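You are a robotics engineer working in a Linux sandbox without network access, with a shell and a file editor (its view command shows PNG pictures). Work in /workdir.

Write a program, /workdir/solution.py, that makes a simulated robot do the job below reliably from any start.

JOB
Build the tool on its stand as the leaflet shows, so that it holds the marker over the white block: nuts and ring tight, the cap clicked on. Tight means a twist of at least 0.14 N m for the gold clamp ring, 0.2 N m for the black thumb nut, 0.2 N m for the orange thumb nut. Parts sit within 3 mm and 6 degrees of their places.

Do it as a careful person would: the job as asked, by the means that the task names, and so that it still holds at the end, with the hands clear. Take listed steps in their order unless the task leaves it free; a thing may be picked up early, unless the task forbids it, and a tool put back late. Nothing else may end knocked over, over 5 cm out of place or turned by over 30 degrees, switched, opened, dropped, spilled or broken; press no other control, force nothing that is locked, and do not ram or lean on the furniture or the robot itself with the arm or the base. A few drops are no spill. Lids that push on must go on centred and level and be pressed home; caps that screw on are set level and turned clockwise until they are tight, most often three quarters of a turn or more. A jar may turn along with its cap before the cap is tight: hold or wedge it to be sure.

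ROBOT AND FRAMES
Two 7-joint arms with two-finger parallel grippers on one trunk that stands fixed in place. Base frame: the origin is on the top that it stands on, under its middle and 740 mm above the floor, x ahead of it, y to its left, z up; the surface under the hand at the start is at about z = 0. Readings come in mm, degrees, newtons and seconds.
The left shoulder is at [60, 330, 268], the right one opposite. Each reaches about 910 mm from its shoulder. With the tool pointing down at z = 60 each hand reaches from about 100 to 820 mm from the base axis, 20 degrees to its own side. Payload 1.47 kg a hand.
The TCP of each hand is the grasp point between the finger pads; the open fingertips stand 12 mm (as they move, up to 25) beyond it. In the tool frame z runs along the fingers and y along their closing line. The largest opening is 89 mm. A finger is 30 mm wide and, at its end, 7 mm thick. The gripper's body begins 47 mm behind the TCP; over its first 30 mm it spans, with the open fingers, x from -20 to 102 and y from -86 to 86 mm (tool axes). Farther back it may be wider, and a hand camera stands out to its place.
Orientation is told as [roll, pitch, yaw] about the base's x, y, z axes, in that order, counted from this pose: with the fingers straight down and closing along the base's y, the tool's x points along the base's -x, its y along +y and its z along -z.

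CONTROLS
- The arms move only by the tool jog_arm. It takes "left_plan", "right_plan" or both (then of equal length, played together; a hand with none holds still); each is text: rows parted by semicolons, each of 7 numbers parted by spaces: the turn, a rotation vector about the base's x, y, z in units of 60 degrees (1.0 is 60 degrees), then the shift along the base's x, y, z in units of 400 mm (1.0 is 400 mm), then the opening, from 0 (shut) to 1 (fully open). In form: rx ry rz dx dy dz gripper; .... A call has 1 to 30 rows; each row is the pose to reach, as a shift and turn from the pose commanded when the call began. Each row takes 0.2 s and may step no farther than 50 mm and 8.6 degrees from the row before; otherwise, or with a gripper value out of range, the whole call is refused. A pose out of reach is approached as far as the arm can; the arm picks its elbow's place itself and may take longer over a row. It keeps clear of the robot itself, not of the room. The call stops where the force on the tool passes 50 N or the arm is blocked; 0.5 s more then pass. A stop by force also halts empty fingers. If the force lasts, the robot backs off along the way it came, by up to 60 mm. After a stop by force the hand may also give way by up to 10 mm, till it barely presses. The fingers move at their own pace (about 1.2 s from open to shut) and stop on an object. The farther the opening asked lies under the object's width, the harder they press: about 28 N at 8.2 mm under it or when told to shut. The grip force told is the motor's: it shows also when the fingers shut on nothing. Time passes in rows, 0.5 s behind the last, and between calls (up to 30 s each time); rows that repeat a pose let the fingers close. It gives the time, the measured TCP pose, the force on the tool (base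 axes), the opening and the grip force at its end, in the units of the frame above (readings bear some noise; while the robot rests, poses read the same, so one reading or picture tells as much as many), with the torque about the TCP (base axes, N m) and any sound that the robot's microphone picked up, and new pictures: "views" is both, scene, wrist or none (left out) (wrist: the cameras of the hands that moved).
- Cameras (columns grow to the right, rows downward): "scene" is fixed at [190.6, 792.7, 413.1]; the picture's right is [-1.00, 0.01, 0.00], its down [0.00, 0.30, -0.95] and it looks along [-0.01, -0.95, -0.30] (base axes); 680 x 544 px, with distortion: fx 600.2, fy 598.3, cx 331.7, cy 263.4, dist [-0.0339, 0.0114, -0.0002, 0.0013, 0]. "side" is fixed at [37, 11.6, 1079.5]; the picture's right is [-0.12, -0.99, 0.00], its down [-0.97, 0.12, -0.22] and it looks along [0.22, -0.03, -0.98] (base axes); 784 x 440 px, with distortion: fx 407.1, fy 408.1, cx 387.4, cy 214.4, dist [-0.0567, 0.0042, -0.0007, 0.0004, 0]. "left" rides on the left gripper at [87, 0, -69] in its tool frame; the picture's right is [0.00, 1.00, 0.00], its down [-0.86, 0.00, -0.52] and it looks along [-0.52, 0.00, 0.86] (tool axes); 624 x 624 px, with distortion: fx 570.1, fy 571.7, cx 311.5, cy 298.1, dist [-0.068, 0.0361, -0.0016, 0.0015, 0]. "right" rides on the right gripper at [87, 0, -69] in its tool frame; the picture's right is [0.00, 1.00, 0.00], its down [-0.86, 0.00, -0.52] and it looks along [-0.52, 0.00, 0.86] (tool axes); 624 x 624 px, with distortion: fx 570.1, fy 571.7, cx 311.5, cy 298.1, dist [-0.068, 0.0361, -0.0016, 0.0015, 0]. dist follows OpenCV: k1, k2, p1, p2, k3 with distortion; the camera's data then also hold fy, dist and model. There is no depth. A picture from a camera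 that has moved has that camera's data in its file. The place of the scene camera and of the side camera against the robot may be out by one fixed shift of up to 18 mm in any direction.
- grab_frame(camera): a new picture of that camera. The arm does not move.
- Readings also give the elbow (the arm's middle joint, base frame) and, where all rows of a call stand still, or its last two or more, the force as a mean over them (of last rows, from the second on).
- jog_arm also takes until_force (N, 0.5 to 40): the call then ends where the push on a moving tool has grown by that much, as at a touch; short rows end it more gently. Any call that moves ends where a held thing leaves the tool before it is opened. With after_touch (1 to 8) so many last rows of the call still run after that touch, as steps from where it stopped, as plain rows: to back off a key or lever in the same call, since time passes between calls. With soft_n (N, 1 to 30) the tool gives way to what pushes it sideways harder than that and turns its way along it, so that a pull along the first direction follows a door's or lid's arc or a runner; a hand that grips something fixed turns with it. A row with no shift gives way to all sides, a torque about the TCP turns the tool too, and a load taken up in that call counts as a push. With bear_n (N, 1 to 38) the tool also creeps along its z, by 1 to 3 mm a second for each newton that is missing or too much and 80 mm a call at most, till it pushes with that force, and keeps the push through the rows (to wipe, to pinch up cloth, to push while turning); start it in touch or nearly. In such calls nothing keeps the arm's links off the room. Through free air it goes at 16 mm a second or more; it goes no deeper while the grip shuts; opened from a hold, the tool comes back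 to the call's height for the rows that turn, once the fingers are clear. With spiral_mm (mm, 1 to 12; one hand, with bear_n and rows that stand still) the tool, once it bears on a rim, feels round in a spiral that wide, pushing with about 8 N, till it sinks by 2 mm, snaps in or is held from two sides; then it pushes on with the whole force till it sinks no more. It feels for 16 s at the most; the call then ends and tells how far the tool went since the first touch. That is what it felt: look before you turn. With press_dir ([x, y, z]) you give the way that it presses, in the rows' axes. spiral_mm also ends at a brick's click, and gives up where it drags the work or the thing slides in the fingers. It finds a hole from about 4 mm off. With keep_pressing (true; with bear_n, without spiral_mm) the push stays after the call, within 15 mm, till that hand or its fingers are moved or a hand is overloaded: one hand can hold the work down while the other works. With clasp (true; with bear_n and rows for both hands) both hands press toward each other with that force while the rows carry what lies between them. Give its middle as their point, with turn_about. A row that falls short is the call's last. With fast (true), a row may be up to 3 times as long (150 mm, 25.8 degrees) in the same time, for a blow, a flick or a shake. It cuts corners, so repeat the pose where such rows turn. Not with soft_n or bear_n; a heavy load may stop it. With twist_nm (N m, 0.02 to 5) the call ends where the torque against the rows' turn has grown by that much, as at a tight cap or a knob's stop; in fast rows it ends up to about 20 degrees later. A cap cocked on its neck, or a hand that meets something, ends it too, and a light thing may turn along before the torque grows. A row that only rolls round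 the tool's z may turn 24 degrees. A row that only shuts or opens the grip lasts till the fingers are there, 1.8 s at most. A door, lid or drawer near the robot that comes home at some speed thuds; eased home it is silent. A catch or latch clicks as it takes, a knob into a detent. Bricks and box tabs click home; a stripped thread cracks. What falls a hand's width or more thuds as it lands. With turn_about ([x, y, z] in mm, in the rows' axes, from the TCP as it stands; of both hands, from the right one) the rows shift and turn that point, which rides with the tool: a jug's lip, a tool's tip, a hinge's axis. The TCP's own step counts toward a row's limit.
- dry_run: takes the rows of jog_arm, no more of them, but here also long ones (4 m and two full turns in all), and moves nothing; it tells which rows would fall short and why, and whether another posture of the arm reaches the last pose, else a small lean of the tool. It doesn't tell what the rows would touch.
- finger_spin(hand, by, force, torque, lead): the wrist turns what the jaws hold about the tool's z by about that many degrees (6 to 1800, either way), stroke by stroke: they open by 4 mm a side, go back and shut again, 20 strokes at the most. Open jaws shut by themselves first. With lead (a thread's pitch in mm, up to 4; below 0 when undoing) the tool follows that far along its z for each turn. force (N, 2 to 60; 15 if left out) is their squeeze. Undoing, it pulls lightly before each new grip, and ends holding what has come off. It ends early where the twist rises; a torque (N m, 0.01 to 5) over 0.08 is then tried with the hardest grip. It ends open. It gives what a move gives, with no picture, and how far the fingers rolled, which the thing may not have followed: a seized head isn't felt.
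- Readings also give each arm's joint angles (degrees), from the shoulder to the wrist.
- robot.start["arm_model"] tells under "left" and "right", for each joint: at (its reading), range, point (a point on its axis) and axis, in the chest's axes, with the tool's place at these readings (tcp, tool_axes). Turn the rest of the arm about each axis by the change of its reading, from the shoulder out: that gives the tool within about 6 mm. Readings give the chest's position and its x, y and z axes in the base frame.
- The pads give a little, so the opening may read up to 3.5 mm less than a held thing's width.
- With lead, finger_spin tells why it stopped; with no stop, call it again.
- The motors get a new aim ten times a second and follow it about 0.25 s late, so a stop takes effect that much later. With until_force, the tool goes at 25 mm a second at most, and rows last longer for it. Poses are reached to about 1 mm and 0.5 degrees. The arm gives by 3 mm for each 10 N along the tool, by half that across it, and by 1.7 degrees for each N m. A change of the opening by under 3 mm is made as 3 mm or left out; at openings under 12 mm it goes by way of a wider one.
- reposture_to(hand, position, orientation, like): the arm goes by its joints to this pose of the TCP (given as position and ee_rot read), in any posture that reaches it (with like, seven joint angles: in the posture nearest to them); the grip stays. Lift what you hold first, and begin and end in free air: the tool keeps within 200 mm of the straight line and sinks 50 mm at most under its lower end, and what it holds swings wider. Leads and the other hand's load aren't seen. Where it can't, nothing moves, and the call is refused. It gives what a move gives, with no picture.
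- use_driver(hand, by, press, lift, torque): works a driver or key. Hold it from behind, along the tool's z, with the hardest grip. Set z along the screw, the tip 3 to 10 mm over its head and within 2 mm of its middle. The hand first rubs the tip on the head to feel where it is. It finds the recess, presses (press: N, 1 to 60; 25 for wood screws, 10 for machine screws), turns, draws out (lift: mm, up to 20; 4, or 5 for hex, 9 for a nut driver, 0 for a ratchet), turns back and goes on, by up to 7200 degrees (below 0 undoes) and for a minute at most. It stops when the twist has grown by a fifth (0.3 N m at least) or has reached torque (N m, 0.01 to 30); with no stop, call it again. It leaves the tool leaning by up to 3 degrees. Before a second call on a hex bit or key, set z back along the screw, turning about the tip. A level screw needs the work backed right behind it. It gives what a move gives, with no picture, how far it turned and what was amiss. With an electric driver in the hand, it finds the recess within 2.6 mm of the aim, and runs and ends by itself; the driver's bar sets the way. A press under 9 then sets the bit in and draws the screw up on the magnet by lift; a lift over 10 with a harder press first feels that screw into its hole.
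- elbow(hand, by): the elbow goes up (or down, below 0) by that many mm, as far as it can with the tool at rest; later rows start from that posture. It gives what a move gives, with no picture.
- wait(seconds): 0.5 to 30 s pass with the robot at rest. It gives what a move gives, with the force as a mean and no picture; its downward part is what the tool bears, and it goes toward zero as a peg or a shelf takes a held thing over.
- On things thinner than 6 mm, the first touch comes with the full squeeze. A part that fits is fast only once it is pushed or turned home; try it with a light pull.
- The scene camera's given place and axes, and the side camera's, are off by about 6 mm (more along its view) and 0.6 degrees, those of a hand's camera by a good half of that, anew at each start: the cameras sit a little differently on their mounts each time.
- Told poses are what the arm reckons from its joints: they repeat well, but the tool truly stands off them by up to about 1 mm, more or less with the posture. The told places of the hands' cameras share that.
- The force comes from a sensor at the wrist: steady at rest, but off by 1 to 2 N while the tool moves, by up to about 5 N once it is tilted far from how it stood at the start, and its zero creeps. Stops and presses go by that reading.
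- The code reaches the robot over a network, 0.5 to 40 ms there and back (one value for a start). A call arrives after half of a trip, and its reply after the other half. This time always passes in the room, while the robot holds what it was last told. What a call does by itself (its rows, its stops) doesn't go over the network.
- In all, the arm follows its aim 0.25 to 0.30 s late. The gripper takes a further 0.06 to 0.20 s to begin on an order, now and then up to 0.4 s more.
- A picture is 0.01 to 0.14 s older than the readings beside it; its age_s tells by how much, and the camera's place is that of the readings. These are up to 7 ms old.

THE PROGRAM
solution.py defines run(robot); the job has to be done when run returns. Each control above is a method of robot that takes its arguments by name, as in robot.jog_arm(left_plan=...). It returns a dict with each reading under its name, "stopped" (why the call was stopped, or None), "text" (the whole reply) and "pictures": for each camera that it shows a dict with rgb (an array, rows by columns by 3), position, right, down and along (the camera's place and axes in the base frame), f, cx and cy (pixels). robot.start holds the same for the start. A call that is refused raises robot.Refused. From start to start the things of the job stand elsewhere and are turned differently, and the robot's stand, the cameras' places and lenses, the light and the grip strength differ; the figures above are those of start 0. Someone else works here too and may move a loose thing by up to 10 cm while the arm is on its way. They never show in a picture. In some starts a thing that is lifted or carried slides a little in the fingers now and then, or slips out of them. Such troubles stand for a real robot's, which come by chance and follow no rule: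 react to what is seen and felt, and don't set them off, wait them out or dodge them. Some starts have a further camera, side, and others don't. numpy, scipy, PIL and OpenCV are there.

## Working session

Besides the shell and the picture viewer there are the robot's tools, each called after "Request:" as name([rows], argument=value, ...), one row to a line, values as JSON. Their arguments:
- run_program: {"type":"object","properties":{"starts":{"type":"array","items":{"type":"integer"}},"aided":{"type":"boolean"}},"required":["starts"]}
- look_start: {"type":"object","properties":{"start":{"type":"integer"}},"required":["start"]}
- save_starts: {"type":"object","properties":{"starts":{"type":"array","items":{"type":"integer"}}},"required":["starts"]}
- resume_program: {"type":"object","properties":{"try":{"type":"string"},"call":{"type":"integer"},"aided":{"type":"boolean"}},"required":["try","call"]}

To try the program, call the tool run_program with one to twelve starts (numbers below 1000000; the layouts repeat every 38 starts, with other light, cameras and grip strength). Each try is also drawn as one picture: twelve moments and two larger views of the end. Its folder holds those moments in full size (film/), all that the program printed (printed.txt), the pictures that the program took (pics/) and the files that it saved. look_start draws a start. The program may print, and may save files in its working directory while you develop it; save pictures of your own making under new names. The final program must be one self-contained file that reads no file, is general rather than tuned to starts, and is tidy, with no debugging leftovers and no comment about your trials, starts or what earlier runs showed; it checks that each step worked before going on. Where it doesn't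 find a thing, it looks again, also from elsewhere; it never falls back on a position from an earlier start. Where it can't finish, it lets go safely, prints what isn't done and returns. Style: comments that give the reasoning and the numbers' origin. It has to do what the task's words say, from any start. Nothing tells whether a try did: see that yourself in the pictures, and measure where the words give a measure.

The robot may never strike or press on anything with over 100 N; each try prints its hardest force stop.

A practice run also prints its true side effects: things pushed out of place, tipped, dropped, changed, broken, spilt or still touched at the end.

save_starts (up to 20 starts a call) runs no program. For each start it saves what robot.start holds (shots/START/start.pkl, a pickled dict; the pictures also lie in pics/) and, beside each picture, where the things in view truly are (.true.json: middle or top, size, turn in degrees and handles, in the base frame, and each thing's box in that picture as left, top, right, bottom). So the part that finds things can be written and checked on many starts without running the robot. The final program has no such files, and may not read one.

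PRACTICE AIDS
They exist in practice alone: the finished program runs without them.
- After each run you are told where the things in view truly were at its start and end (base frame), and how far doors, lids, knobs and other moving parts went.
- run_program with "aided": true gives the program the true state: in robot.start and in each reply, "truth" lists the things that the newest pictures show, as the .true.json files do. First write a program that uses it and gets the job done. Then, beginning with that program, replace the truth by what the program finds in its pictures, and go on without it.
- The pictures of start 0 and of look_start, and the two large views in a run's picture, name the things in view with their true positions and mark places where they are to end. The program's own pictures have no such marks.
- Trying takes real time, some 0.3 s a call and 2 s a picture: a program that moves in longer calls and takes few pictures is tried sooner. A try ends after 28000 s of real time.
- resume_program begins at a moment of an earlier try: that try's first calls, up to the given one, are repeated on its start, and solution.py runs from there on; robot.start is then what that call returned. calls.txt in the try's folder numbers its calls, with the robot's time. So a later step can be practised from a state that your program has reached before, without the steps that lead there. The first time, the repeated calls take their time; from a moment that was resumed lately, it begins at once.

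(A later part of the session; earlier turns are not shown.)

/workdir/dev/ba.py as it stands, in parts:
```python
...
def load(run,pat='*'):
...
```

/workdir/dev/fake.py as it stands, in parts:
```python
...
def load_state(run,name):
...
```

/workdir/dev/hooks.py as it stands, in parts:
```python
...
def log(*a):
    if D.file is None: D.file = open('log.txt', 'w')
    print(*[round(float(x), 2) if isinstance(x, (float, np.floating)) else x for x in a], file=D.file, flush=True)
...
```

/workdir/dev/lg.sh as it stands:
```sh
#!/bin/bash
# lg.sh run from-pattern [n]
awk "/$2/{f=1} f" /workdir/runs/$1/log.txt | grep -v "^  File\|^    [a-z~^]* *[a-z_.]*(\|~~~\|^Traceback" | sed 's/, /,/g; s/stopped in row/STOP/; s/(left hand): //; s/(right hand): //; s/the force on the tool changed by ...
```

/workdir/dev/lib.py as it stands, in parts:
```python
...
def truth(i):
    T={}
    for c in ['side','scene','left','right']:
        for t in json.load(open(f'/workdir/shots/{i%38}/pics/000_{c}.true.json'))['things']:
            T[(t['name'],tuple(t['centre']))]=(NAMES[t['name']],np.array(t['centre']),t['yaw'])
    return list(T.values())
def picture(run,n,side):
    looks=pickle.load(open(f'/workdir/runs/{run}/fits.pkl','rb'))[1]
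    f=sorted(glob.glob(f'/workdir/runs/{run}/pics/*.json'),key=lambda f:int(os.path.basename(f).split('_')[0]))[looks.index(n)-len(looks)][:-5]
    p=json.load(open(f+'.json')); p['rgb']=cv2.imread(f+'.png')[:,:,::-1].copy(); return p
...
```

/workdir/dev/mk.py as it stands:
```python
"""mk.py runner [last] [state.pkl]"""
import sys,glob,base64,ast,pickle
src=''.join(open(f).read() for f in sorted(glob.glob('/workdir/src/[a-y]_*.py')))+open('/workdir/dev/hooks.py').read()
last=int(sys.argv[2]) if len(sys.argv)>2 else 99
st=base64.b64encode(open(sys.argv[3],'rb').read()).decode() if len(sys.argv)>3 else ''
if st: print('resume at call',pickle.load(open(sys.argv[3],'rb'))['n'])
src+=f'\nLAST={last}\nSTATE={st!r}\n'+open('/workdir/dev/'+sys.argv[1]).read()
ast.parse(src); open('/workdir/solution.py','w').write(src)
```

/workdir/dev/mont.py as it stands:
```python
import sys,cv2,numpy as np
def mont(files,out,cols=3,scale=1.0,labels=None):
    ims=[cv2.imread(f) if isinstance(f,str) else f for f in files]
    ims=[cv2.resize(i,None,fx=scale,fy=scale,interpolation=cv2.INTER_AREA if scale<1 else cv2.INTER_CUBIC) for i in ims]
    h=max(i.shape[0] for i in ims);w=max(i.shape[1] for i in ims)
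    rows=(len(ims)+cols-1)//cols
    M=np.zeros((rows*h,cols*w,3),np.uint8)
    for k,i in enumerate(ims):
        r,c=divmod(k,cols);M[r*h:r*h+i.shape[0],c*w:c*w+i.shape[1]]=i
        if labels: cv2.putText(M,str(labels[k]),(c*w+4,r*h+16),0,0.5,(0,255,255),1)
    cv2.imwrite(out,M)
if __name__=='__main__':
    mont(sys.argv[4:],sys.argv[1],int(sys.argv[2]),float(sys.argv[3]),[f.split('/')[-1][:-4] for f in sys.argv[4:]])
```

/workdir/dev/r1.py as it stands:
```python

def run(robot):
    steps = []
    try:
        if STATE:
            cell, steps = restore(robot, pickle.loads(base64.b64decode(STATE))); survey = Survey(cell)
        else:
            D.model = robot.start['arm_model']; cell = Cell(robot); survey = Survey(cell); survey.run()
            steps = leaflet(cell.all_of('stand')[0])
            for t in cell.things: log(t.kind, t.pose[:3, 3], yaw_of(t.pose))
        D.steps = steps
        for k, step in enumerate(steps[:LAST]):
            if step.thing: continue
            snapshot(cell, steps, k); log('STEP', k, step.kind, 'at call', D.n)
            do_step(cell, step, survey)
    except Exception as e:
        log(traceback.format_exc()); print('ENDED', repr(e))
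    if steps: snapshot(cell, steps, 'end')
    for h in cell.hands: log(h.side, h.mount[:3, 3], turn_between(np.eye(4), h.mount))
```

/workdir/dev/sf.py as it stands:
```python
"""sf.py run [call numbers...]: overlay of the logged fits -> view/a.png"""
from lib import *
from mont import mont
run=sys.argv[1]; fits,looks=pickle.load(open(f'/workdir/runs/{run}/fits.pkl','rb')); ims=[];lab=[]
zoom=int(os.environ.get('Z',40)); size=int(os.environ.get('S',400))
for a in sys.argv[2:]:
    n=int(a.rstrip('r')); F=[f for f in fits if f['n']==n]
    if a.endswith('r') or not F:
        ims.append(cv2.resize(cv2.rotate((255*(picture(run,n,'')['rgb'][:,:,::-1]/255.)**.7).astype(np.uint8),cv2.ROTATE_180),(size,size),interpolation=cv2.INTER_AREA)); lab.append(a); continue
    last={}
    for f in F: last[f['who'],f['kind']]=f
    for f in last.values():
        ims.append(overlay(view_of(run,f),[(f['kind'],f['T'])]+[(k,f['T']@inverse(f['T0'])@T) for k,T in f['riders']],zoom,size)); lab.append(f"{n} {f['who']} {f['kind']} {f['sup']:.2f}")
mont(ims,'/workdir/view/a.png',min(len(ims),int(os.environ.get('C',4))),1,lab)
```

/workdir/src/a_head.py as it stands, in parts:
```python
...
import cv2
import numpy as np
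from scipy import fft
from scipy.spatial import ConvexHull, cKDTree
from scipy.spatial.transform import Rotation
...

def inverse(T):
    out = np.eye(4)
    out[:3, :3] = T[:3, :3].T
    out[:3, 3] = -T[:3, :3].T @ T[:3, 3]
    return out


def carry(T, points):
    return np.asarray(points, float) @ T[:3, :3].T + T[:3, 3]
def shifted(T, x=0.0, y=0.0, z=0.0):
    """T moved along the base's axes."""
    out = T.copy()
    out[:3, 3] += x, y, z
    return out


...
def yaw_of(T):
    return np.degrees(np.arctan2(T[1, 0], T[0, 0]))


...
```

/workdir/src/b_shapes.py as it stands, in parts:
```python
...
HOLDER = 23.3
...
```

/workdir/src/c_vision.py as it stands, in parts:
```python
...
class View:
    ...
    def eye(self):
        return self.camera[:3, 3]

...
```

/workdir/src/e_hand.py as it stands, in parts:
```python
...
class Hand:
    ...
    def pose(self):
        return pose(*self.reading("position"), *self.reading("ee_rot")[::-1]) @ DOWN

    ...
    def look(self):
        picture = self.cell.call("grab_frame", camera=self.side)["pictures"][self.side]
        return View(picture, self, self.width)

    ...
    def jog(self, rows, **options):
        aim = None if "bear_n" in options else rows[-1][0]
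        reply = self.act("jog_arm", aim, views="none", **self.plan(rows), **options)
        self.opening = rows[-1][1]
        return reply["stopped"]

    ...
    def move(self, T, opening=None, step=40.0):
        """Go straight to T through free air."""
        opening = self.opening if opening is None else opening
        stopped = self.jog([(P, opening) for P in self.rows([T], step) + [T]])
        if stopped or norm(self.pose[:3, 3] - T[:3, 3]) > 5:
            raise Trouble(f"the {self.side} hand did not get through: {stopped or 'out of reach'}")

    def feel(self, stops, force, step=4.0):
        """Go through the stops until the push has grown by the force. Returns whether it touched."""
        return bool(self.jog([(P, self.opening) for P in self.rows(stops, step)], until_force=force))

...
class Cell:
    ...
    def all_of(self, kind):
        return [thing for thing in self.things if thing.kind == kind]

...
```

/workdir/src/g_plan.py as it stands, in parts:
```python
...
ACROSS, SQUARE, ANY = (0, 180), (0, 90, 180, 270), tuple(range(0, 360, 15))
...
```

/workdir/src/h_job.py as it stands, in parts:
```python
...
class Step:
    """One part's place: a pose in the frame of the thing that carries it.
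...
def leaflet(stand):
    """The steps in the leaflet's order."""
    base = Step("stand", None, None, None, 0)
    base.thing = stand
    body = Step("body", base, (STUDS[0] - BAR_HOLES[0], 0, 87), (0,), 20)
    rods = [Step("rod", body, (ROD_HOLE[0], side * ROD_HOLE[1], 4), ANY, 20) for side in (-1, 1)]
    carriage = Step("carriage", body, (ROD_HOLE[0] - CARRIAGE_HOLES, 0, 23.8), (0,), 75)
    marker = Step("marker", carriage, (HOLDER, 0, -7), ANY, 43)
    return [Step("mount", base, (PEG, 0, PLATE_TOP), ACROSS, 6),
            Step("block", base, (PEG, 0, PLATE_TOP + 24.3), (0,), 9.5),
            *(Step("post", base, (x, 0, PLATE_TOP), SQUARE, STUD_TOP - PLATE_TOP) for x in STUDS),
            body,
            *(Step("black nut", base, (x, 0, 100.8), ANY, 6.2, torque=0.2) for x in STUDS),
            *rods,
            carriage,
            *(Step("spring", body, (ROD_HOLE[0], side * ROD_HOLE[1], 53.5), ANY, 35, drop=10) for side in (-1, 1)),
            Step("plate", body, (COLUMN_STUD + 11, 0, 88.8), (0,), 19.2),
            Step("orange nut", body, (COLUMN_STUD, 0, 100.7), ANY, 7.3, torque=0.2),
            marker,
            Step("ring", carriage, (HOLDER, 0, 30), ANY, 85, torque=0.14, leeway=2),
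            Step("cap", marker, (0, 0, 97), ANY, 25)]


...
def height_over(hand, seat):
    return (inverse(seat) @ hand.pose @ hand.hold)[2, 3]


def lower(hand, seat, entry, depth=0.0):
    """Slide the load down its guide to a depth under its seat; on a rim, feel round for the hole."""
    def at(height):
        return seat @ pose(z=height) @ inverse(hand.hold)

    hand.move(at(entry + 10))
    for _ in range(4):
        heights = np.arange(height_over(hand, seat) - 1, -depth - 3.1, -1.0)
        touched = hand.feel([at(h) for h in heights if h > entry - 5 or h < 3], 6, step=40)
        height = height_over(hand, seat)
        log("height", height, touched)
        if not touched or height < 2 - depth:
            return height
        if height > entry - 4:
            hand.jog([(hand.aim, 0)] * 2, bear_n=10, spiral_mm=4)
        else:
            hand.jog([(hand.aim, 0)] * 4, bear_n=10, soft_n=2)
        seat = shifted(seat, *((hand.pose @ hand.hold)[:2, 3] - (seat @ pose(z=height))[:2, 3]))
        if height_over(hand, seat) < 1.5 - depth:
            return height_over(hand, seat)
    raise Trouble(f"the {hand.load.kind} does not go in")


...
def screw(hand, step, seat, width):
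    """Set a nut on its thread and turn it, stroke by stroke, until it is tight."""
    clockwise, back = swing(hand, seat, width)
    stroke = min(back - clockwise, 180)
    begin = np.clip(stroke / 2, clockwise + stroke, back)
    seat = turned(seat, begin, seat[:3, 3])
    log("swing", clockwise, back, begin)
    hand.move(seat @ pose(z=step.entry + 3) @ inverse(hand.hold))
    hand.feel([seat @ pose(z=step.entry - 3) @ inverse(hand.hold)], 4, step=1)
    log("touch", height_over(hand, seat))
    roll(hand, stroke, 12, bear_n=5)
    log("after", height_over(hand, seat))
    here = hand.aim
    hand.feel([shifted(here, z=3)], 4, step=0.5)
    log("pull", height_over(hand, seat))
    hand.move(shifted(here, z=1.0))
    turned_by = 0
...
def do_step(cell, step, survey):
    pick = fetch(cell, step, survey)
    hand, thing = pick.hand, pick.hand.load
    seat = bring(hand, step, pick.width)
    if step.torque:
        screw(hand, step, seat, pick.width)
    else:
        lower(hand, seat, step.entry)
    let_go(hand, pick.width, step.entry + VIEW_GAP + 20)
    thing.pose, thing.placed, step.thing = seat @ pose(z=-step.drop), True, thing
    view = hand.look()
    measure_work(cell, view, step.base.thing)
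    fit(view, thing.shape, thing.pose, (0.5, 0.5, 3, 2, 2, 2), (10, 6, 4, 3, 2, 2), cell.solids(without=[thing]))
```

View /workdir/view/a.png

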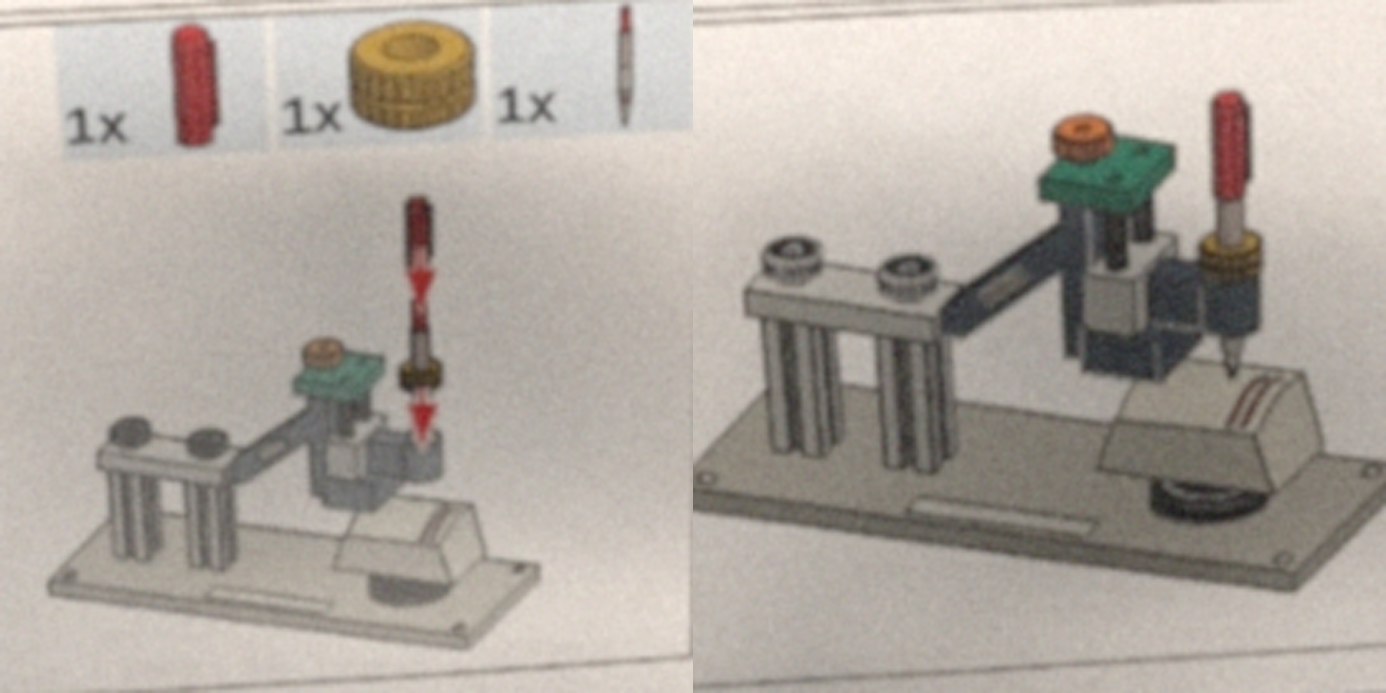

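```bash
cd /workdir/dev; python - <<'EOF'
from lib import *
a=picture('018_start10',484,'')['rgb'][::-1,::-1,::-1]
def z(im,x0,y0,w,h,k): return cv2.resize((255*np.clip(im[y0:y0+h,x0:x0+w]/220.,0,1)**.7).astype(np.uint8),None,fx=k,fy=k,interpolation=cv2.INTER_CUBIC)
b=cv2.imread('../runs/018_start10/film.png')
cv2.imwrite('../view/a.png',np.hstack([z(a,245,220,130,250,2.8),z(b,900,730,130,175,4)]))
EOF
W=210 ./lg.sh 018_start10 "#485" 5
```

```text
  #485 t1015/1114 jog r 2  [287.3,-358.1,250.6] [0.2,1.4,89.7] F [-0.2,0.8,-1.2] M [-0.13,-0.03,0.0] w 11.5 27.3
  #486 t1019/1119 jog r 17 {'until_force': 6} [287.6,-358.3,207.0] [0.2,1.4,89.7] F [-0.7,0.7,-0.1] M [-0.13,-0.07,0.01] w 11.5 27.7 STOP 13 force
height 6.4 True
  #487 t1020/1122 jog r 4 {'bear_n': 10,'soft_n': 2} [288.6,-359.2,206.2] [0.0,1.4,89.7] F [-2.6,0.8,10.4] M [-0.08,0.05,0.01] w 11.5 28.2
  #488 t1022/1124 jog r 6 {'until_force': 6} [288.6,-358.4,206.5] [0.4,1.8,89.3] F [-0.9,0.2,1.1] M [-0.15,-0.09,0.01] w 11.5 27.9 STOP 2 force
```

View /workdir/view/a.png

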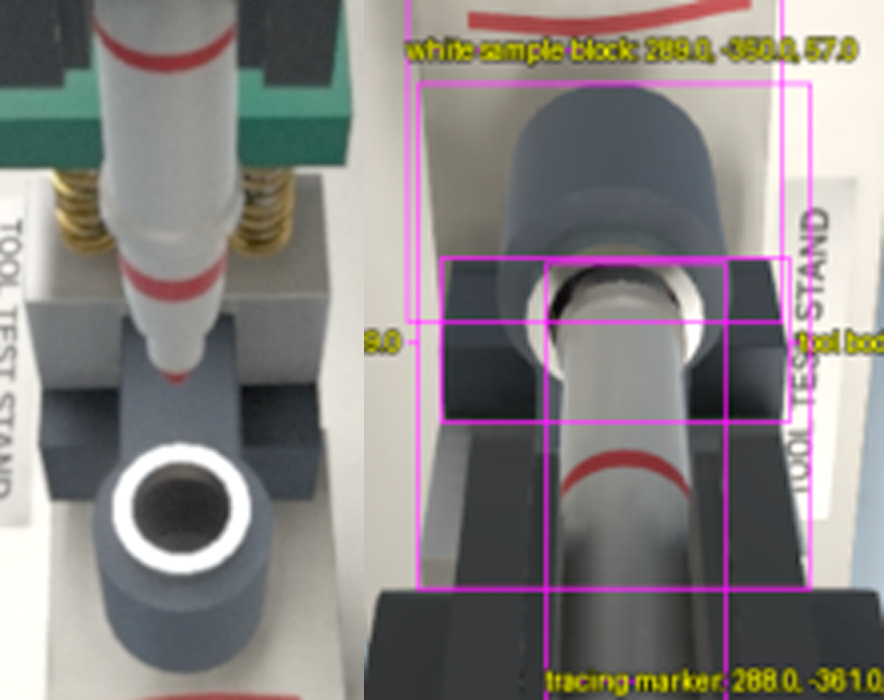

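```bash
cd /workdir; python - <<'EOF'
p='src/h_job.py'; s=open(p).read()
s=s.replace('marker = Step("marker", carriage, (HOLDER, 0, -7), ANY, 43)','marker = Step("marker", carriage, (HOLDER, 0, -27), ANY, 63)')
s=s.replace('ANY, 85, torque=0.14, leeway=2)','ANY, 66, torque=0.14)').replace('(0, 0, 97), ANY, 25)','(0, 0, 91), ANY, 31)')
s=s.replace('''        if height > entry - 4:
''','''        if height > entry - 4 or hand.load.kind in ("marker", "ring", "cap"):
''')
s=s.replace('''    if step.torque:
        screw(hand, step, seat, pick.width)
''','''    if step.kind == "ring":
        lower(hand, seat, step.entry, -9)
        log("here", hand.pose[:3, 3]); hand.look()
        seat = shifted(seat, *((hand.pose @ hand.hold)[:2, 3] - seat[:2, 3])); step.entry = 6
        screw(hand, step, seat, pick.width); step.entry = 66
    elif step.torque:
        screw(hand, step, seat, pick.width)
    elif step.kind == "cap":
        try: lower(hand, seat, step.entry, -8)
        except Trouble: pass
        for f in (5, 10, 15, 20, 25, 30):
            hand.jog([(hand.aim, 0)] * 6, bear_n=f); log("height", height_over(hand, seat))
''')
s=s.replace('''    hand.move(seat @ pose(z=step.entry + 3) @ inverse(hand.hold))
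    hand.feel([seat @ pose(z=step.entry - 3)''','''    hand.move(seat @ pose(z=step.entry + 3) @ inverse(hand.hold))
    hand.feel([seat @ pose(z=step.entry - 6)''')
open(p,'w').write(s)
EOF
python dev/mk.py r1.py 99 runs/018_start10/state_14.pkl
```

```text
resume at call 471
```

Request:
resume_program(try="018_start10", call=471, aided=true)

```text
start 10: the program ran to its end; ended at 1055 s after 31 calls; force stops 0; side effects: ts ring is still touched; picture: runs/019_start10/film.png
truly, at the start (base frame, mm): block mount middle [149.0, -474.0, 17.0], turned 52.0 degrees; white sample block middle [337.0, -728.0, 21.0], turned -67.0 degrees; profile post middle [258.0, -51.0, 38.0], turned -83.0 degrees; profile post middle [441.0, -215.0, 38.0], turned 174.0 degrees; tool body middle [268.0, 102.0, 54.0], turned -1.0 degrees; guide rod middle [425.0, -413.0, 52.0], turned -90.0 degrees; coil spring middle [426.0, -487.0, 37.0], turned -90.0 degrees; guide rod middle [425.0, -453.0, 52.0], turned -90.0 degrees; coil spring middle [426.0, -522.0, 37.0], turned -90.0 degrees; marker carriage middle [418.0, -294.0, 18.0], turned -76.0 degrees; green spring plate middle [587.0, -559.0, 6.0], turned 74.0 degrees; tracing marker middle [425.0, -597.0, 84.0], turned -90.0 degrees; black thumb nut middle [107.0, 14.0, 8.0], turned -14.0 degrees; black thumb nut middle [411.0, -11.0, 8.0], turned -3.0 degrees; orange thumb nut middle [96.0, -120.0, 8.0], turned -167.0 degrees; gold clamp ring middle [292.0, -463.0, 8.0], turned 19.0 degrees
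truly, at the end (base frame, mm): block mount middle [290.0, -350.0, 29.0], turned 90.0 degrees; white sample block middle [289.0, -350.0, 57.0], turned -90.0 degrees; profile post middle [290.0, -206.0, 49.0], turned -90.0 degrees; profile post middle [290.0, -150.0, 49.0], turned 180.0 degrees; tool body middle [289.0, -234.0, 141.0], turned -91.0 degrees; guide rod middle [302.0, -313.0, 138.0], turned -46.0 degrees; coil spring middle [274.0, -311.0, 158.0], turned 45.0 degrees; guide rod middle [274.0, -312.0, 138.0], turned -76.0 degrees; coil spring middle [301.0, -312.0, 158.0], turned 122.0 degrees; marker carriage middle [287.0, -338.0, 129.0], turned -91.0 degrees; green spring plate middle [288.0, -303.0, 182.0], turned -91.0 degrees; tracing marker middle [287.0, -361.0, 143.0], turned 47.0 degrees; black thumb nut middle [290.0, -205.0, 108.0], turned 97.0 degrees; black thumb nut middle [290.0, -150.0, 108.0], turned -172.0 degrees; orange thumb nut middle [289.0, -292.0, 195.0], turned 0.0 degrees; gold clamp ring middle [285.0, -340.0, 193.0], turned 18.0 degrees
ENDED IndexError('list index out of range')
```

```bash
cd /workdir; W=330 dev/lg.sh 019_start10 "#484" 40 | sed 's/ F / F/; s/ M / M/' | grep -v " rep "; S=400 C=3 python dev/sf.py 019_start10 $(grep -E "^  #[0-9]+ look" runs/019_start10/log.txt | sed 's/ *#\([0-9]*\).*/\1r/' | tail -4 | sed -n '1p;3,4p')
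```

```text
  #484 look right
    fit measure_hold marker sup 0.58 d [ 0.04  0.03 -0.  ] [-0.12 -0.23 -0.03]
    fit measure_work stand sup 0.56 d [-2.01  0.04  0.  ] [-0.   -0.01  0.15]
    fit measure_work carriage sup 0.56 d [-0.63 -0.78  0.  ] [0.   0.   0.48]
  #485 t1018/468 jog r 2  [285.0,-358.9,249.9] [0.3,0.8,179.7] F[-0.1,0.8,-0.8] M[-0.13,-0.03,0.0] w 11.5 27.5
  #486 t1022/475 jog r 16 {'until_force': 6} [286.4,-359.7,206.5] [0.3,0.8,179.7] F[-0.6,0.5,0.4] M[-0.14,-0.01,0.0] w 11.5 27.7 STOP 11 force
height 25.21 True
  #487 t1037/511 jog r 2 {'bear_n': 10,'spiral_mm': 4} [284.6,-361.4,177.9] [0.5,2.1,-179.7] F[-0.5,0.5,0.3] M[-0.09,-0.04,0.0] w 11.5 28.1 the right tool went since the first touch: [-1.4,-1.5,-28.4] STOP 2 it sank and bears again,or is held from two sides; the commanded pose is now the measured one
  #488 t1039/514 jog r 2  [284.6,-361.4,177.9] [0.5,2.1,-179.6] F[-0.2,0.6,-1.0] M[-0.1,-0.03,0.0] w 20.5 0.2
  #489 t1040/515 jog r 6  [284.3,-361.6,300.2] [0.5,2.1,-179.6] F[-0.2,0.4,-1.0] M[-0.08,-0.05,0.0] w 20.5 0.1
  #490 look right
    fit measure_work stand sup 0.34 d [-0.7  -0.14  0.  ] [ 0.   -0.    0.01]
    fit measure_work carriage sup 0.19 d [-0.29 -1.1  -0.  ] [ 0.    0.   -0.57]
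    fit do_step marker sup 0.20 d [-0.01  0.1   0.55] [-2.67 -0.41  0.01]
STEP 15 ring at call 490
plan ring right 1.66 
  #491 t1043/519 jog r 2  [284.3,-361.6,299.9] [0.5,2.1,-179.6] F[-0.2,0.2,-0.9] M[-0.04,-0.04,0.0] w 42.2 0.0
  #493 look right
    fit relocate ring sup 0.95 d [-0.11 -0.7   0.  ] [-0.    0.    5.04]
  #494 t1047/524 jog r 4  [290.4,-463.2,43.2] [0.1,-0.1,81.1] F[-0.4,0.8,-0.8] M[-0.13,-0.07,0.0] w 42.2 0.1
  #495 t1048/525 jog r 4 {'until_force': 8} [290.7,-463.1,31.1] [0.0,-0.1,81.1] F[-0.5,0.8,-0.8] M[-0.12,-0.08,0.01] w 42.2 0.0
  #496 t1050/527 jog r 2  [290.8,-463.2,31.3] [0.0,-0.1,81.1] F[-0.4,0.8,-0.5] M[-0.12,-0.06,0.0] w 28.2 28.3
  #497 look right
    fit take ring sup 0.89 d [0.05 0.08 0.  ] [-0.    0.   -0.01]
    fit take ring sup 0.89 d [ 0.04  0.01 -0.02] [-0.07  0.15  0.01]
  #498 t1052/531 jog r 6  [290.5,-462.7,145.7] [0.0,-0.1,81.1] F[-0.4,0.6,-1.0] M[-0.1,-0.07,0.0] w 28.2 28.2
  #499 t1053/533 jog r 2  [290.8,-462.7,186.2] [0.0,-0.1,81.1] F[-0.3,0.8,-0.9] M[-0.12,-0.05,0.0] w 28.2 28.4
  #501 look right
    fit measure_hold ring sup 0.82 d [-0.05 -0.01 -0.01] [-0.04 -0.37  0.  ]
    fit measure_work stand sup 0.36 d [-1.26  0.43  0.  ] [-0.    0.    0.19]
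    fit measure_work carriage sup 0.16 d [ 0.68 -0.8  -0.  ] [0.   0.   0.24]
  #502 t1055/538 jog r 3  [284.5,-338.3,215.3] [0.2,0.3,89.8] F[-0.6,0.5,-1.1] M[-0.08,-0.11,0.0] w 27.5 27.8
    touched = hand.feel([at(h) for h in heights if h > entry - 5 or h < 3],6,step=40)
    aim = None if "bear_n" in options else rows[-1][0]
IndexError: list index out of range

left [-3.69  1.68 -0.23] [ 0.12 -0.18  0.25]
right [-1.75 -1.78 -0.17] [-0.02  0.01  0.27]
```

View /workdir/view/a.png

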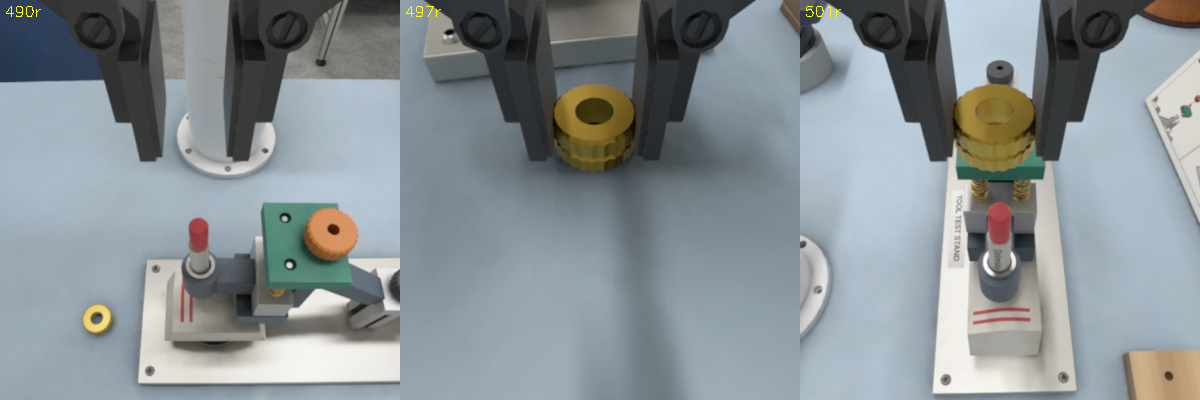

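```bash
cd /workdir; grep -E "#(48[1-3]|492|500) " runs/019_start10/log.txt | cut -c1-250; S=450 C=3 python dev/sf.py 019_start10 501
```

```text
  #481 look right
  #482 t1013/462 jog r 6  [422.9, -596.4, 235.3] [0.1, -0.2, 44.6] F [-0.3, 0.9, -1.1] M [-0.15, -0.06, 0.0] w 11.5 27.5
  #483 t1016/466 rep r 1  [288.2, -360.5, 284.2] [0.3, 0.7, 179.3] F [-0.3, 0.5, -1.2] M [-0.08, -0.06, 0.0] w 11.5 27.6
  #492 t1045/521 rep r 1  [291.1, -462.0, 146.0] [0.0, -0.1, 80.9] F [-0.1, 0.9, -0.7] M [-0.14, -0.02, 0.0] w 42.2 0.1
  #500 t1054/534 rep r 1  [284.7, -355.1, 273.2] [-0.1, 0.0, 89.4] F [-0.3, 0.3, -1.3] M [-0.06, -0.05, -0.01] w 28.2 28.1
```

View /workdir/view/a.png

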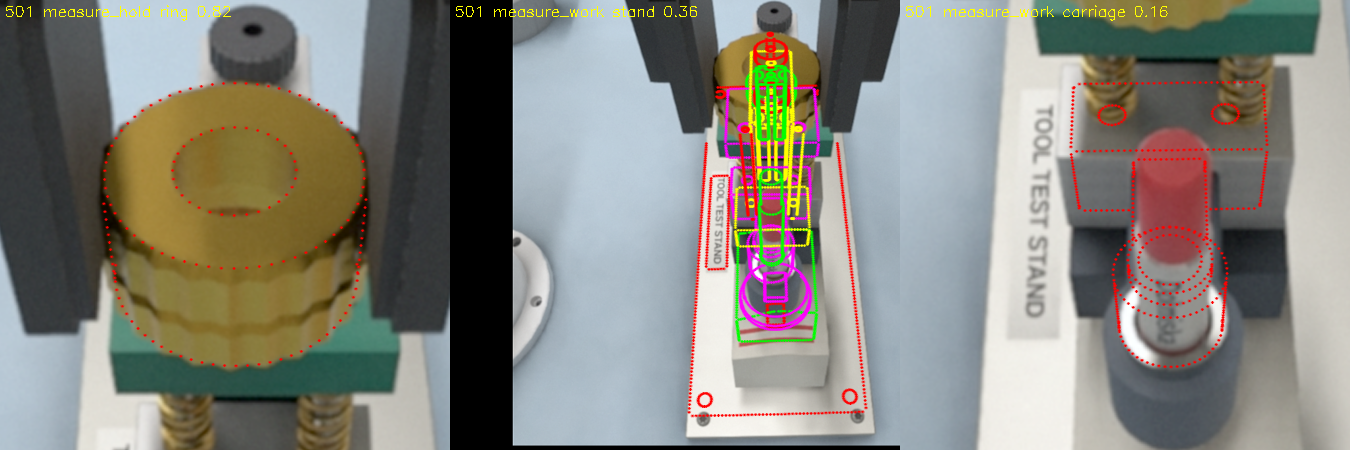

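```bash
cd /workdir; python - <<'EOF'
p='src/a_head.py'; s=open(p).read()
s=s.replace('''def inverse(T):
    out = np.eye(4)
    out[:3, :3] = T[:3, :3].T
    out[:3, 3] = -T[:3, :3].T @ T[:3, 3]
    return out


''','').replace("import numpy as np\n","import numpy as np\nfrom numpy.linalg import inv as inverse\n")
open(p,'w').write(s)
import pickle,sys
sys.path.insert(0,'dev')
from fake import *
st=pickle.load(open('runs/018_start10/state_14.pkl','rb'))
cell,steps=load_state('018_start10',14)
s=cell.all_of('stand')[0]; print(np.linalg.det(s.pose)); s.pose=pose(*s.pose[:2,3],0,yaw_of(s.pose))
for x in steps:
    if x.thing: x.thing.pose=x.base.thing.pose@pose(*x.place,yaw_of(x.thing.pose)-yaw_of(x.base.thing.pose))
for d,t in zip(st['things'],cell.things): d['pose']=t.pose
pickle.dump(st,open('/tmp/st14.pkl','wb'))
EOF
python dev/mk.py r1.py 99 /tmp/st14.pkl
```

```text
0.9819883931379167
resume at call 471
```

Request:
resume_program(try="018_start10", call=471, aided=true)

```text
start 10: the program ran to its end; ended at 1180 s after 101 calls; force stops 0; side effects: none; picture: runs/020_start10/film.png
truly, at the start (base frame, mm): block mount middle [149.0, -474.0, 17.0], turned 52.0 degrees; white sample block middle [337.0, -728.0, 21.0], turned -67.0 degrees; profile post middle [258.0, -51.0, 38.0], turned -83.0 degrees; profile post middle [441.0, -215.0, 38.0], turned 174.0 degrees; tool body middle [268.0, 102.0, 54.0], turned -1.0 degrees; guide rod middle [425.0, -413.0, 52.0], turned -90.0 degrees; coil spring middle [426.0, -487.0, 37.0], turned -90.0 degrees; guide rod middle [425.0, -453.0, 52.0], turned -90.0 degrees; coil spring middle [426.0, -522.0, 37.0], turned -90.0 degrees; marker carriage middle [418.0, -294.0, 18.0],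 turned -76.0 degrees; green spring plate middle [587.0, -559.0, 6.0], turned 74.0 degrees; tracing marker middle [425.0, -597.0, 84.0], turned -90.0 degrees; black thumb nut middle [107.0, 14.0, 8.0], turned -14.0 degrees; black thumb nut middle [411.0, -11.0, 8.0], turned -3.0 degrees; orange thumb nut middle [96.0, -120.0, 8.0], turned -167.0 degrees; gold clamp ring middle [292.0, -463.0, 8.0], turned 19.0 degrees
truly, at the end (base frame, mm): block mount middle [290.0, -350.0, 29.0], turned 90.0 degrees; white sample block middle [289.0, -350.0, 57.0], turned -90.0 degrees; profile post middle [290.0, -206.0, 49.0], turned -91.0 degrees; profile post middle [290.0, -150.0, 49.0], turned 180.0 degrees; tool body middle [289.0, -234.0, 141.0], turned -91.0 degrees; guide rod middle [302.0, -313.0, 138.0], turned -46.0 degrees; guide rod middle [274.0, -312.0, 138.0], turned -76.0 degrees; coil spring middle [302.0, -312.0, 158.0], turned 117.0 degrees; marker carriage middle [287.0, -338.0, 129.0], turned -92.0 degrees; green spring plate middle [288.0, -303.0, 182.0], turned -91.0 degrees; tracing marker middle [286.0, -361.0, 143.0], turned 50.0 degrees; black thumb nut middle [290.0, -205.0, 108.0], turned 97.0 degrees; black thumb nut middle [290.0, -150.0, 108.0], turned -171.0 degrees; orange thumb nut middle [289.0, -292.0, 195.0], turned 0.0 degrees; gold clamp ring middle [286.0, -361.0, 149.0], turned -149.0 degrees; red pen cap middle [285.0, -362.0, 206.0], turned -166.0 degrees
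ENDED Trouble('the right hand did not get through: out of reach')
```

```bash
cd /workdir; W=270 dev/lg.sh 020_start10 "#484" 150 | sed 's/; the commanded pose.*//; s/the right tool went since the first touch//; s/ t[0-9]*\/[0-9]* jog r//' | grep -v " rep \|look\|relocate\|fit take" | awk '!/ 1[01] +\[|twist_nm.: 0.1}.*w [0-9.]* [0-9.]*$/' | cut -c1-200; S=400 C=3 python dev/sf.py 020_start10 $(grep -E "^  #[0-9]+ look" runs/020_start10/log.txt | sed 's/ *#\([0-9]*\).*/\1r/' | tail -4 | sed -n '1p;3,4p')
```

```text
    fit measure_hold marker sup 0.63 d [-0.01  0.01 -0.  ] [-0.12 -0.07 -0.03]
    fit measure_work stand sup 0.68 d [-2.27  0.83 -0.  ] [ 0.   -0.01  0.1 ]
    fit measure_work carriage sup 0.85 d [-0.29  0.15 -0.  ] [0.01 0.   0.92]
  #485 2  [286.5,-360.4,254.9] [0.2,1.1,-179.8] F [-0.3,1.0,-1.1] M [-0.16,-0.06,0.0] w 11.5 27.8
  #486 21 {'until_force': 6} [287.0,-360.6,206.6] [0.2,1.0,-179.8] F [-0.9,0.5,0.2] M [-0.12,-0.09,0.0] w 11.5 28.1 STOP 16 force
height 24.48 True
  #487 2 {'bear_n': 10,'spiral_mm': 4} [287.6,-362.6,178.4] [-0.4,0.9,-179.8] F [-0.6,0.9,0.3] M [-0.11,-0.05,0.0] w 11.5 28.1 : [0.4,-1.7,-28.1] STOP 2 it sank and bears again,or is held from two sid
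  #488 2  [287.6,-362.5,178.3] [-0.4,0.9,-179.8] F [-0.4,0.8,-0.9] M [-0.13,-0.07,0.0] w 20.5 0.0
  #489 6  [287.5,-362.3,300.9] [-0.4,0.9,-179.8] F [-0.4,0.6,-1.3] M [-0.1,-0.07,0.0] w 20.5 0.1
    fit measure_work stand sup 0.71 d [-0.22 -0.18 -0.  ] [ 0.   -0.01 -0.49]
    fit measure_work carriage sup 0.82 d [-0.   0.2 -0. ] [ 0.01  0.   -0.7 ]
    fit do_step marker sup 0.58 d [-0.05  0.09 -1.37] [ 0.25 -0.01  0.  ]
STEP 15 ring at call 490
plan ring right 1.31 
  #491 2  [287.5,-362.4,300.7] [-0.4,0.9,-179.8] F [-0.4,0.5,-1.3] M [-0.07,-0.06,0.0] w 42.2 0.1
  #494 4  [291.1,-461.9,43.3] [0.2,0.0,81.1] F [-0.2,0.7,-1.0] M [-0.12,-0.04,0.0] w 42.2 0.1
  #495 4 {'until_force': 8} [291.2,-462.0,30.8] [0.2,0.0,81.1] F [-0.2,0.7,-1.0] M [-0.11,-0.04,0.0] w 42.2 0.1
  #496 2  [291.2,-462.0,30.8] [0.2,0.0,81.1] F [-0.3,0.9,-1.1] M [-0.15,-0.04,0.0] w 28.2 28.0
  #498 6  [291.5,-462.1,146.2] [0.2,0.0,81.1] F [0.0,0.8,-1.0] M [-0.12,-0.01,0.0] w 28.2 27.8
  #499 4  [291.5,-461.9,226.2] [0.2,0.0,81.1] F [-0.3,0.6,-1.3] M [-0.1,-0.06,0.0] w 28.2 28.0
    fit measure_hold ring sup 0.72 d [ 0.1   0.01 -0.01] [ 0.   -0.37 -0.  ]
    fit measure_work stand sup 0.65 d [-0.14 -0.54 -0.  ] [ 0.   -0.    0.24]
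    fit measure_work carriage sup 0.89 d [ 0.01 -0.08 -0.  ] [ 0.   -0.   -0.08]
  #502 2  [285.4,-362.1,249.0] [0.5,0.4,-90.6] F [-0.4,0.7,-0.9] M [-0.11,-0.06,0.0] w 28.2 27.7
  #503 15 {'until_force': 6} [285.5,-362.1,234.3] [0.5,0.4,-90.6] F [-0.8,0.6,-1.1] M [-0.1,-0.12,0.0] w 28.2 27.8
height 61.87 False
here [ 285.5 -362.1  234.3]
swing -30 30 30.0
  #505 5  [287.0,-362.0,181.4] [0.3,0.4,-60.8] F [-0.6,0.8,-1.0] M [-0.13,-0.1,0.0] w 28.2 27.5
  #506 9 {'until_force': 4} [287.0,-362.5,174.9] [0.3,0.5,-60.8] F [-0.6,0.7,0.2] M [-0.12,-0.06,0.0] w 28.2 28.7 STOP 9 force
touch 2.47
  #507 5 {'bear_n': 5} [286.5,-362.7,174.0] [-0.3,0.7,-120.9] F [-1.6,-1.5,5.1] M [-0.01,0.05,0.02] w 28.2 27.8
after 1.57
  #508 6 {'until_force': 4} [286.1,-362.6,174.2] [-0.2,0.6,-120.8] F [0.2,-0.3,-0.6] M [-0.09,-0.07,-0.02] w 28.2 28.5
pull 1.77
  #509 2  [286.5,-361.9,174.7] [-0.2,0.5,-120.7] F [-0.7,-1.0,-1.7] M [-0.13,-0.07,0.02] w 28.2 28.0
  #510 6  [286.5,-361.9,174.5] [0.4,0.3,-60.8] F [-0.5,0.6,-0.6] M [-0.1,-0.08,0.01] w 28.2 27.7
  #512 6  [286.2,-362.3,174.3] [0.5,0.4,-60.7] F [-0.5,0.7,-0.9] M [-0.12,-0.07,0.0] w 28.2 27.4
  #514 6  [287.0,-361.6,174.2] [0.4,0.6,-60.7] F [-0.6,0.8,-1.0] M [-0.11,-0.11,0.01] w 28.2 27.2
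  #516 6  [286.3,-362.3,174.1] [0.3,0.6,-60.9] F [-0.6,0.6,-0.8] M [-0.09,-0.06,0.01] w 28.2 27.7
  #518 6  [286.5,-362.2,173.9] [0.2,0.6,-60.6] F [-0.4,0.3,-1.0] M [-0.06,-0.02,0.01] w 28.2 27.4
  #520 6  [286.2,-362.5,174.3] [0.4,0.7,-60.8] F [-0.6,0.5,-0.5] M [-0.08,-0.12,0.0] w 27.5 28.3
  #522 6  [286.4,-362.0,173.7] [0.2,0.5,-61.0] F [-1.0,0.7,-0.9] M [-0.11,-0.11,0.01] w 28.2 27.8
  #524 6  [286.7,-362.3,173.3] [0.4,0.6,-61.1] F [-0.6,0.3,-0.4] M [-0.08,-0.1,0.0] w 28.2 28.0
  #526 6  [286.7,-362.3,173.0] [0.2,0.6,-60.9] F [-0.5,0.4,-1.1] M [-0.08,-0.04,0.01] w 28.2 27.9
  #528 6  [286.5,-362.1,172.6] [0.4,0.7,-60.8] F [-0.6,0.4,-0.9] M [-0.07,-0.08,0.01] w 28.2 27.7
  #530 6  [286.4,-362.3,172.9] [0.4,0.6,-61.1] F [-0.5,0.4,-0.7] M [-0.09,-0.12,-0.01] w 28.2 27.8
  #532 6  [286.7,-361.8,172.6] [0.3,0.5,-60.7] F [-0.9,0.9,-1.0] M [-0.1,-0.13,0.01] w 28.2 27.5
  #534 6  [286.6,-362.2,172.3] [0.3,0.6,-61.1] F [-0.6,0.7,-0.7] M [-0.12,-0.07,0.01] w 28.2 28.3
  #536 6  [286.8,-362.1,172.3] [0.3,0.6,-60.9] F [-0.4,1.0,-1.0] M [-0.12,-0.07,0.01] w 28.2 28.2
  #538 6  [286.7,-362.4,171.8] [0.2,0.5,-60.7] F [-1.0,0.3,-1.1] M [-0.1,-0.07,0.02] w 27.5 28.2
  #540 6  [286.7,-362.4,171.6] [0.3,0.6,-60.7] F [-0.5,0.6,-0.8] M [-0.11,-0.07,0.01] w 27.5 27.8
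  #542 6  [286.9,-362.2,171.5] [0.3,0.4,-61.0] F [-0.4,0.2,-0.9] M [-0.04,-0.03,0.01] w 27.5 27.8
  #544 6  [286.7,-362.4,171.1] [0.3,0.6,-60.7] F [-0.4,0.6,-0.7] M [-0.07,-0.03,0.0] w 27.5 28.1
  #545 3 {'twist_nm': 0.1} [287.5,-362.7,172.5] [0.5,0.5,-68.5] F [3.4,0.1,-0.6] M [-0.06,-0.14,-0.21] w 27.2 28.5 STOP 2 the torque grew by the amount asked
turned 1080
  #546 28 {'twist_nm': 0.231} [285.6,-362.7,171.7] [-0.1,0.5,-74.6] F [-1.0,-0.7,-0.5] M [-0.08,-0.12,0.06] w 27.2 27.6 STOP 8 the torque grew by the amount asked
gain 6.09
  #547 28 {'twist_nm': 0.231} [285.4,-363.0,171.7] [-0.2,0.5,-78.6] F [-0.1,0.0,-1.1] M [-0.1,-0.11,0.03] w 27.2 27.7 STOP 6 the torque grew by the amount asked
gain 4.0
  #548 28 {'twist_nm': 0.231} [284.9,-363.0,171.9] [-0.1,0.5,-79.6] F [-0.3,0.2,-0.9] M [-0.07,-0.1,0.15] w 27.2 27.6 STOP 4 the torque grew by the amount asked
gain 1.0
  #549 28 {'twist_nm': 0.231} [284.8,-362.9,171.9] [-0.1,0.6,-80.6] F [0.7,0.9,-1.2] M [-0.1,-0.09,0.03] w 27.5 27.8 STOP 4 the torque grew by the amount asked
gain 1.0
  #550 2  [284.7,-362.9,171.9] [-0.1,0.6,-80.6] F [-0.5,0.7,-1.2] M [-0.11,-0.08,0.0] w 34.6 0.1
  #551 7  [284.2,-362.6,297.8] [-0.1,0.6,-80.6] F [-0.6,0.4,-0.9] M [-0.07,-0.1,0.0] w 34.6 0.1
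    fit measure_work stand sup 0.48 d [-0.22  0.24 -0.  ] [ 0.   -0.   -0.01]
    fit measure_work carriage sup 0.54 d [-1.13 -0.03  0.  ] [-0.    0.   -0.62]
    fit do_step ring sup 0.55 d [-1.29  0.11  1.85] [-1.59 -3.74 -0.16]
STEP 16 cap at call 552
plan cap right 0.97 
  #553 2  [284.2,-362.6,297.6] [-0.1,0.6,-80.6] F [-0.5,0.4,-0.9] M [-0.06,-0.09,0.0] w 29.4 0.0
  #556 4  [423.1,-555.2,98.3] [-1.2,-0.3,-90.6] F [-0.3,0.8,-0.7] M [-0.12,-0.05,0.01] w 29.4 0.0
  #557 8 {'until_force': 8} [422.8,-555.6,69.5] [-1.2,-0.3,-90.6] F [-0.8,0.3,-1.0] M [-0.05,-0.11,0.01] w 29.4 0.1
  #558 2  [422.7,-555.5,69.5] [-1.2,-0.3,-90.6] F [-0.6,0.4,-0.9] M [-0.07,-0.08,0.01] w 15.4 28.0
  #560 6  [424.3,-555.1,184.0] [-1.3,-0.3,-90.6] F [-0.4,0.4,-1.3] M [-0.06,-0.06,0.01] w 15.4 28.2
    fit measure_hold cap sup 0.59 d [ 0.04 -0.02  0.  ] [ 0.04 -0.1  -0.  ]
    fit measure_work stand sup 0.68 d [ 0.23  0.33 -0.  ] [ 0.01 -0.   -0.27]
    fit measure_work marker sup 0.76 d [-0.17 -0.01 -0.  ] [0.01 0.   0.  ]
  #563 2  [285.4,-360.5,265.6] [-0.3,-0.4,-165.1] F [-0.6,0.5,-1.3] M [-0.07,-0.09,0.0] w 15.4 28.2
  #564 14 {'until_force': 6} [286.5,-360.6,253.0] [-0.2,-0.4,-165.1] F [-0.3,0.0,1.6] M [-0.07,-0.03,0.01] w 15.4 27.8
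height 28.25 False
  #565 6 {'bear_n': 5} [286.5,-361.2,252.1] [-0.1,-0.2,-165.1] F [-0.5,-0.1,4.6] M [-0.13,-0.09,0.01] w 15.4 27.5
height 27.35
  #566 6 {'bear_n': 10} [287.6,-360.8,251.5] [0.1,-0.1,-165.2] F [-1.0,-1.1,11.2] M [-0.21,-0.06,0.01] w 15.4 27.3
height 26.75
  #567 6 {'bear_n': 15} [287.9,-361.3,251.3] [0.2,0.1,-165.2] F [-0.8,-0.6,14.5] M [-0.17,-0.04,0.01] w 15.4 27.7
height 26.55
  #568 6 {'bear_n': 20} [288.6,-360.9,251.0] [0.3,0.3,-165.2] F [-1.2,-0.4,19.6] M [-0.17,-0.07,0.0] w 15.4 28.3
height 26.25
  #569 6 {'bear_n': 25} [289.6,-361.5,241.3] [0.4,0.3,-165.1] F [1.3,-1.4,16.8] M [-0.27,-0.08,0.03] w 15.4 28.5
height 16.55
  #570 6 {'bear_n': 30} [288.4,-361.8,213.1] [0.1,0.3,-165.2] F [-0.6,-2.7,16.2] M [-0.11,-0.06,0.02] w 15.4 27.7 heard: snap
height -11.65
  #571 2  [288.2,-361.7,213.5] [0.0,0.3,-165.2] F [-0.8,0.6,-1.3] M [-0.1,-0.12,0.01] w 22.1 0.2
  #572 5  [284.7,-360.1,293.7] [-0.3,0.0,-165.2] F [-0.5,0.6,-0.9] M [-0.09,-0.08,0.0] w 22.1 0.1
    raise Trouble(f"the {self.side} hand did not get through: {stopped or 'out of reach'}")
<run_path>.Trouble: the right hand did not get through: out of reach

left [-3.69  1.68 -0.23] [ 0.12 -0.18  0.25]
right [-1.75 -1.78 -0.17] [-0.02  0.01  0.27]
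```

View /workdir/view/a.png

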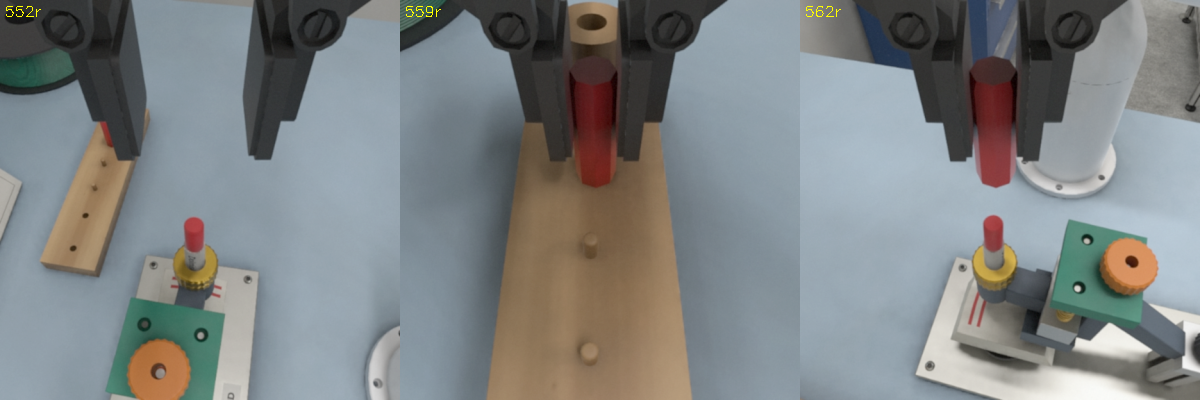

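```bash
cd /workdir/dev; cat > t12.py <<'EOF'
from lib import *
for run in sys.argv[1:]:
    fits,looks=pickle.load(open(f'/workdir/runs/{run}/fits.pkl','rb')); TR=pickle.load(open(f'/workdir/runs/{run}/truth.pkl','rb'))
    last=None
    for n in sorted(TR):
        t=[(x['name'][:9],x['centre'],x['yaw'],x['tilt']) for x in TR[n] if x['name'] in('tool body','marker carriage','tracing marker') and x['centre'][2]>110]
        if t and t!=last: print(run[:3],n,*t)
        last=t or last
EOF
python t12.py 017_start10 017_start5 018_start10 020_start10 | cut -c1-200; grep STEP ../runs/017_start10/log.txt | tr '\n' ' '
```

```text
017 124 ('tool body', [290.0, -235.0, 201.0], -90.0, 0)
017 129 ('tool body', [290.0, -238.0, 140.0], -90.0, 4)
017 174 ('tool body', [289.0, -234.0, 141.0], -91.0, 0)
017 104 ('tool body', [289.0, -34.0, 202.0], -89.0, 0)
017 109 ('tool body', [289.0, -37.0, 140.0], -90.0, 3)
017 154 ('tool body', [289.0, -34.0, 141.0], -91.0, 0)
018 324 ('tool body', [289.0, -234.0, 141.0], -91.0, 0)
018 364 ('tool body', [289.0, -234.0, 141.0], -91.0, 0) ('marker ca', [286.0, -338.0, 244.0], -91.0, 0)
018 370 ('tool body', [289.0, -234.0, 141.0], -91.0, 0) ('marker ca', [289.0, -339.0, 129.0], -90.0, 0)
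018 386 ('tool body', [289.0, -234.0, 141.0], -91.0, 0) ('marker ca', [288.0, -338.0, 129.0], -90.0, 0)
018 484 ('tool body', [289.0, -234.0, 141.0], -91.0, 0) ('marker ca', [288.0, -338.0, 129.0], -90.0, 0) ('tracing m', [288.0, -361.0, 248.0], -46.0, 1)
020 477 ('tool body', [289.0, -234.0, 141.0], -91.0, 0) ('marker ca', [288.0, -338.0, 129.0], -90.0, 0)
020 484 ('tool body', [289.0, -234.0, 141.0], -91.0, 0) ('marker ca', [288.0, -338.0, 129.0], -90.0, 0) ('tracing m', [289.0, -361.0, 249.0], 44.0, 1)
020 490 ('tool body', [289.0, -234.0, 141.0], -91.0, 0) ('marker ca', [287.0, -338.0, 129.0], -91.0, 0) ('tracing m', [287.0, -362.0, 143.0], 46.0, 0)
020 552 ('tool body', [289.0, -234.0, 141.0], -91.0, 0) ('marker ca', [286.0, -338.0, 129.0], -93.0, 0) ('tracing m', [285.0, -362.0, 143.0], 49.0, 0)
STEP 0 mount at call 23 STEP 1 block at call 57 STEP 2 post at call 76 STEP 3 post at call 97 STEP 4 body at call 114 STEP 5 black nut at call 129 STEP 6 black nut at call 174 STEP 7 rod at call 318 
```

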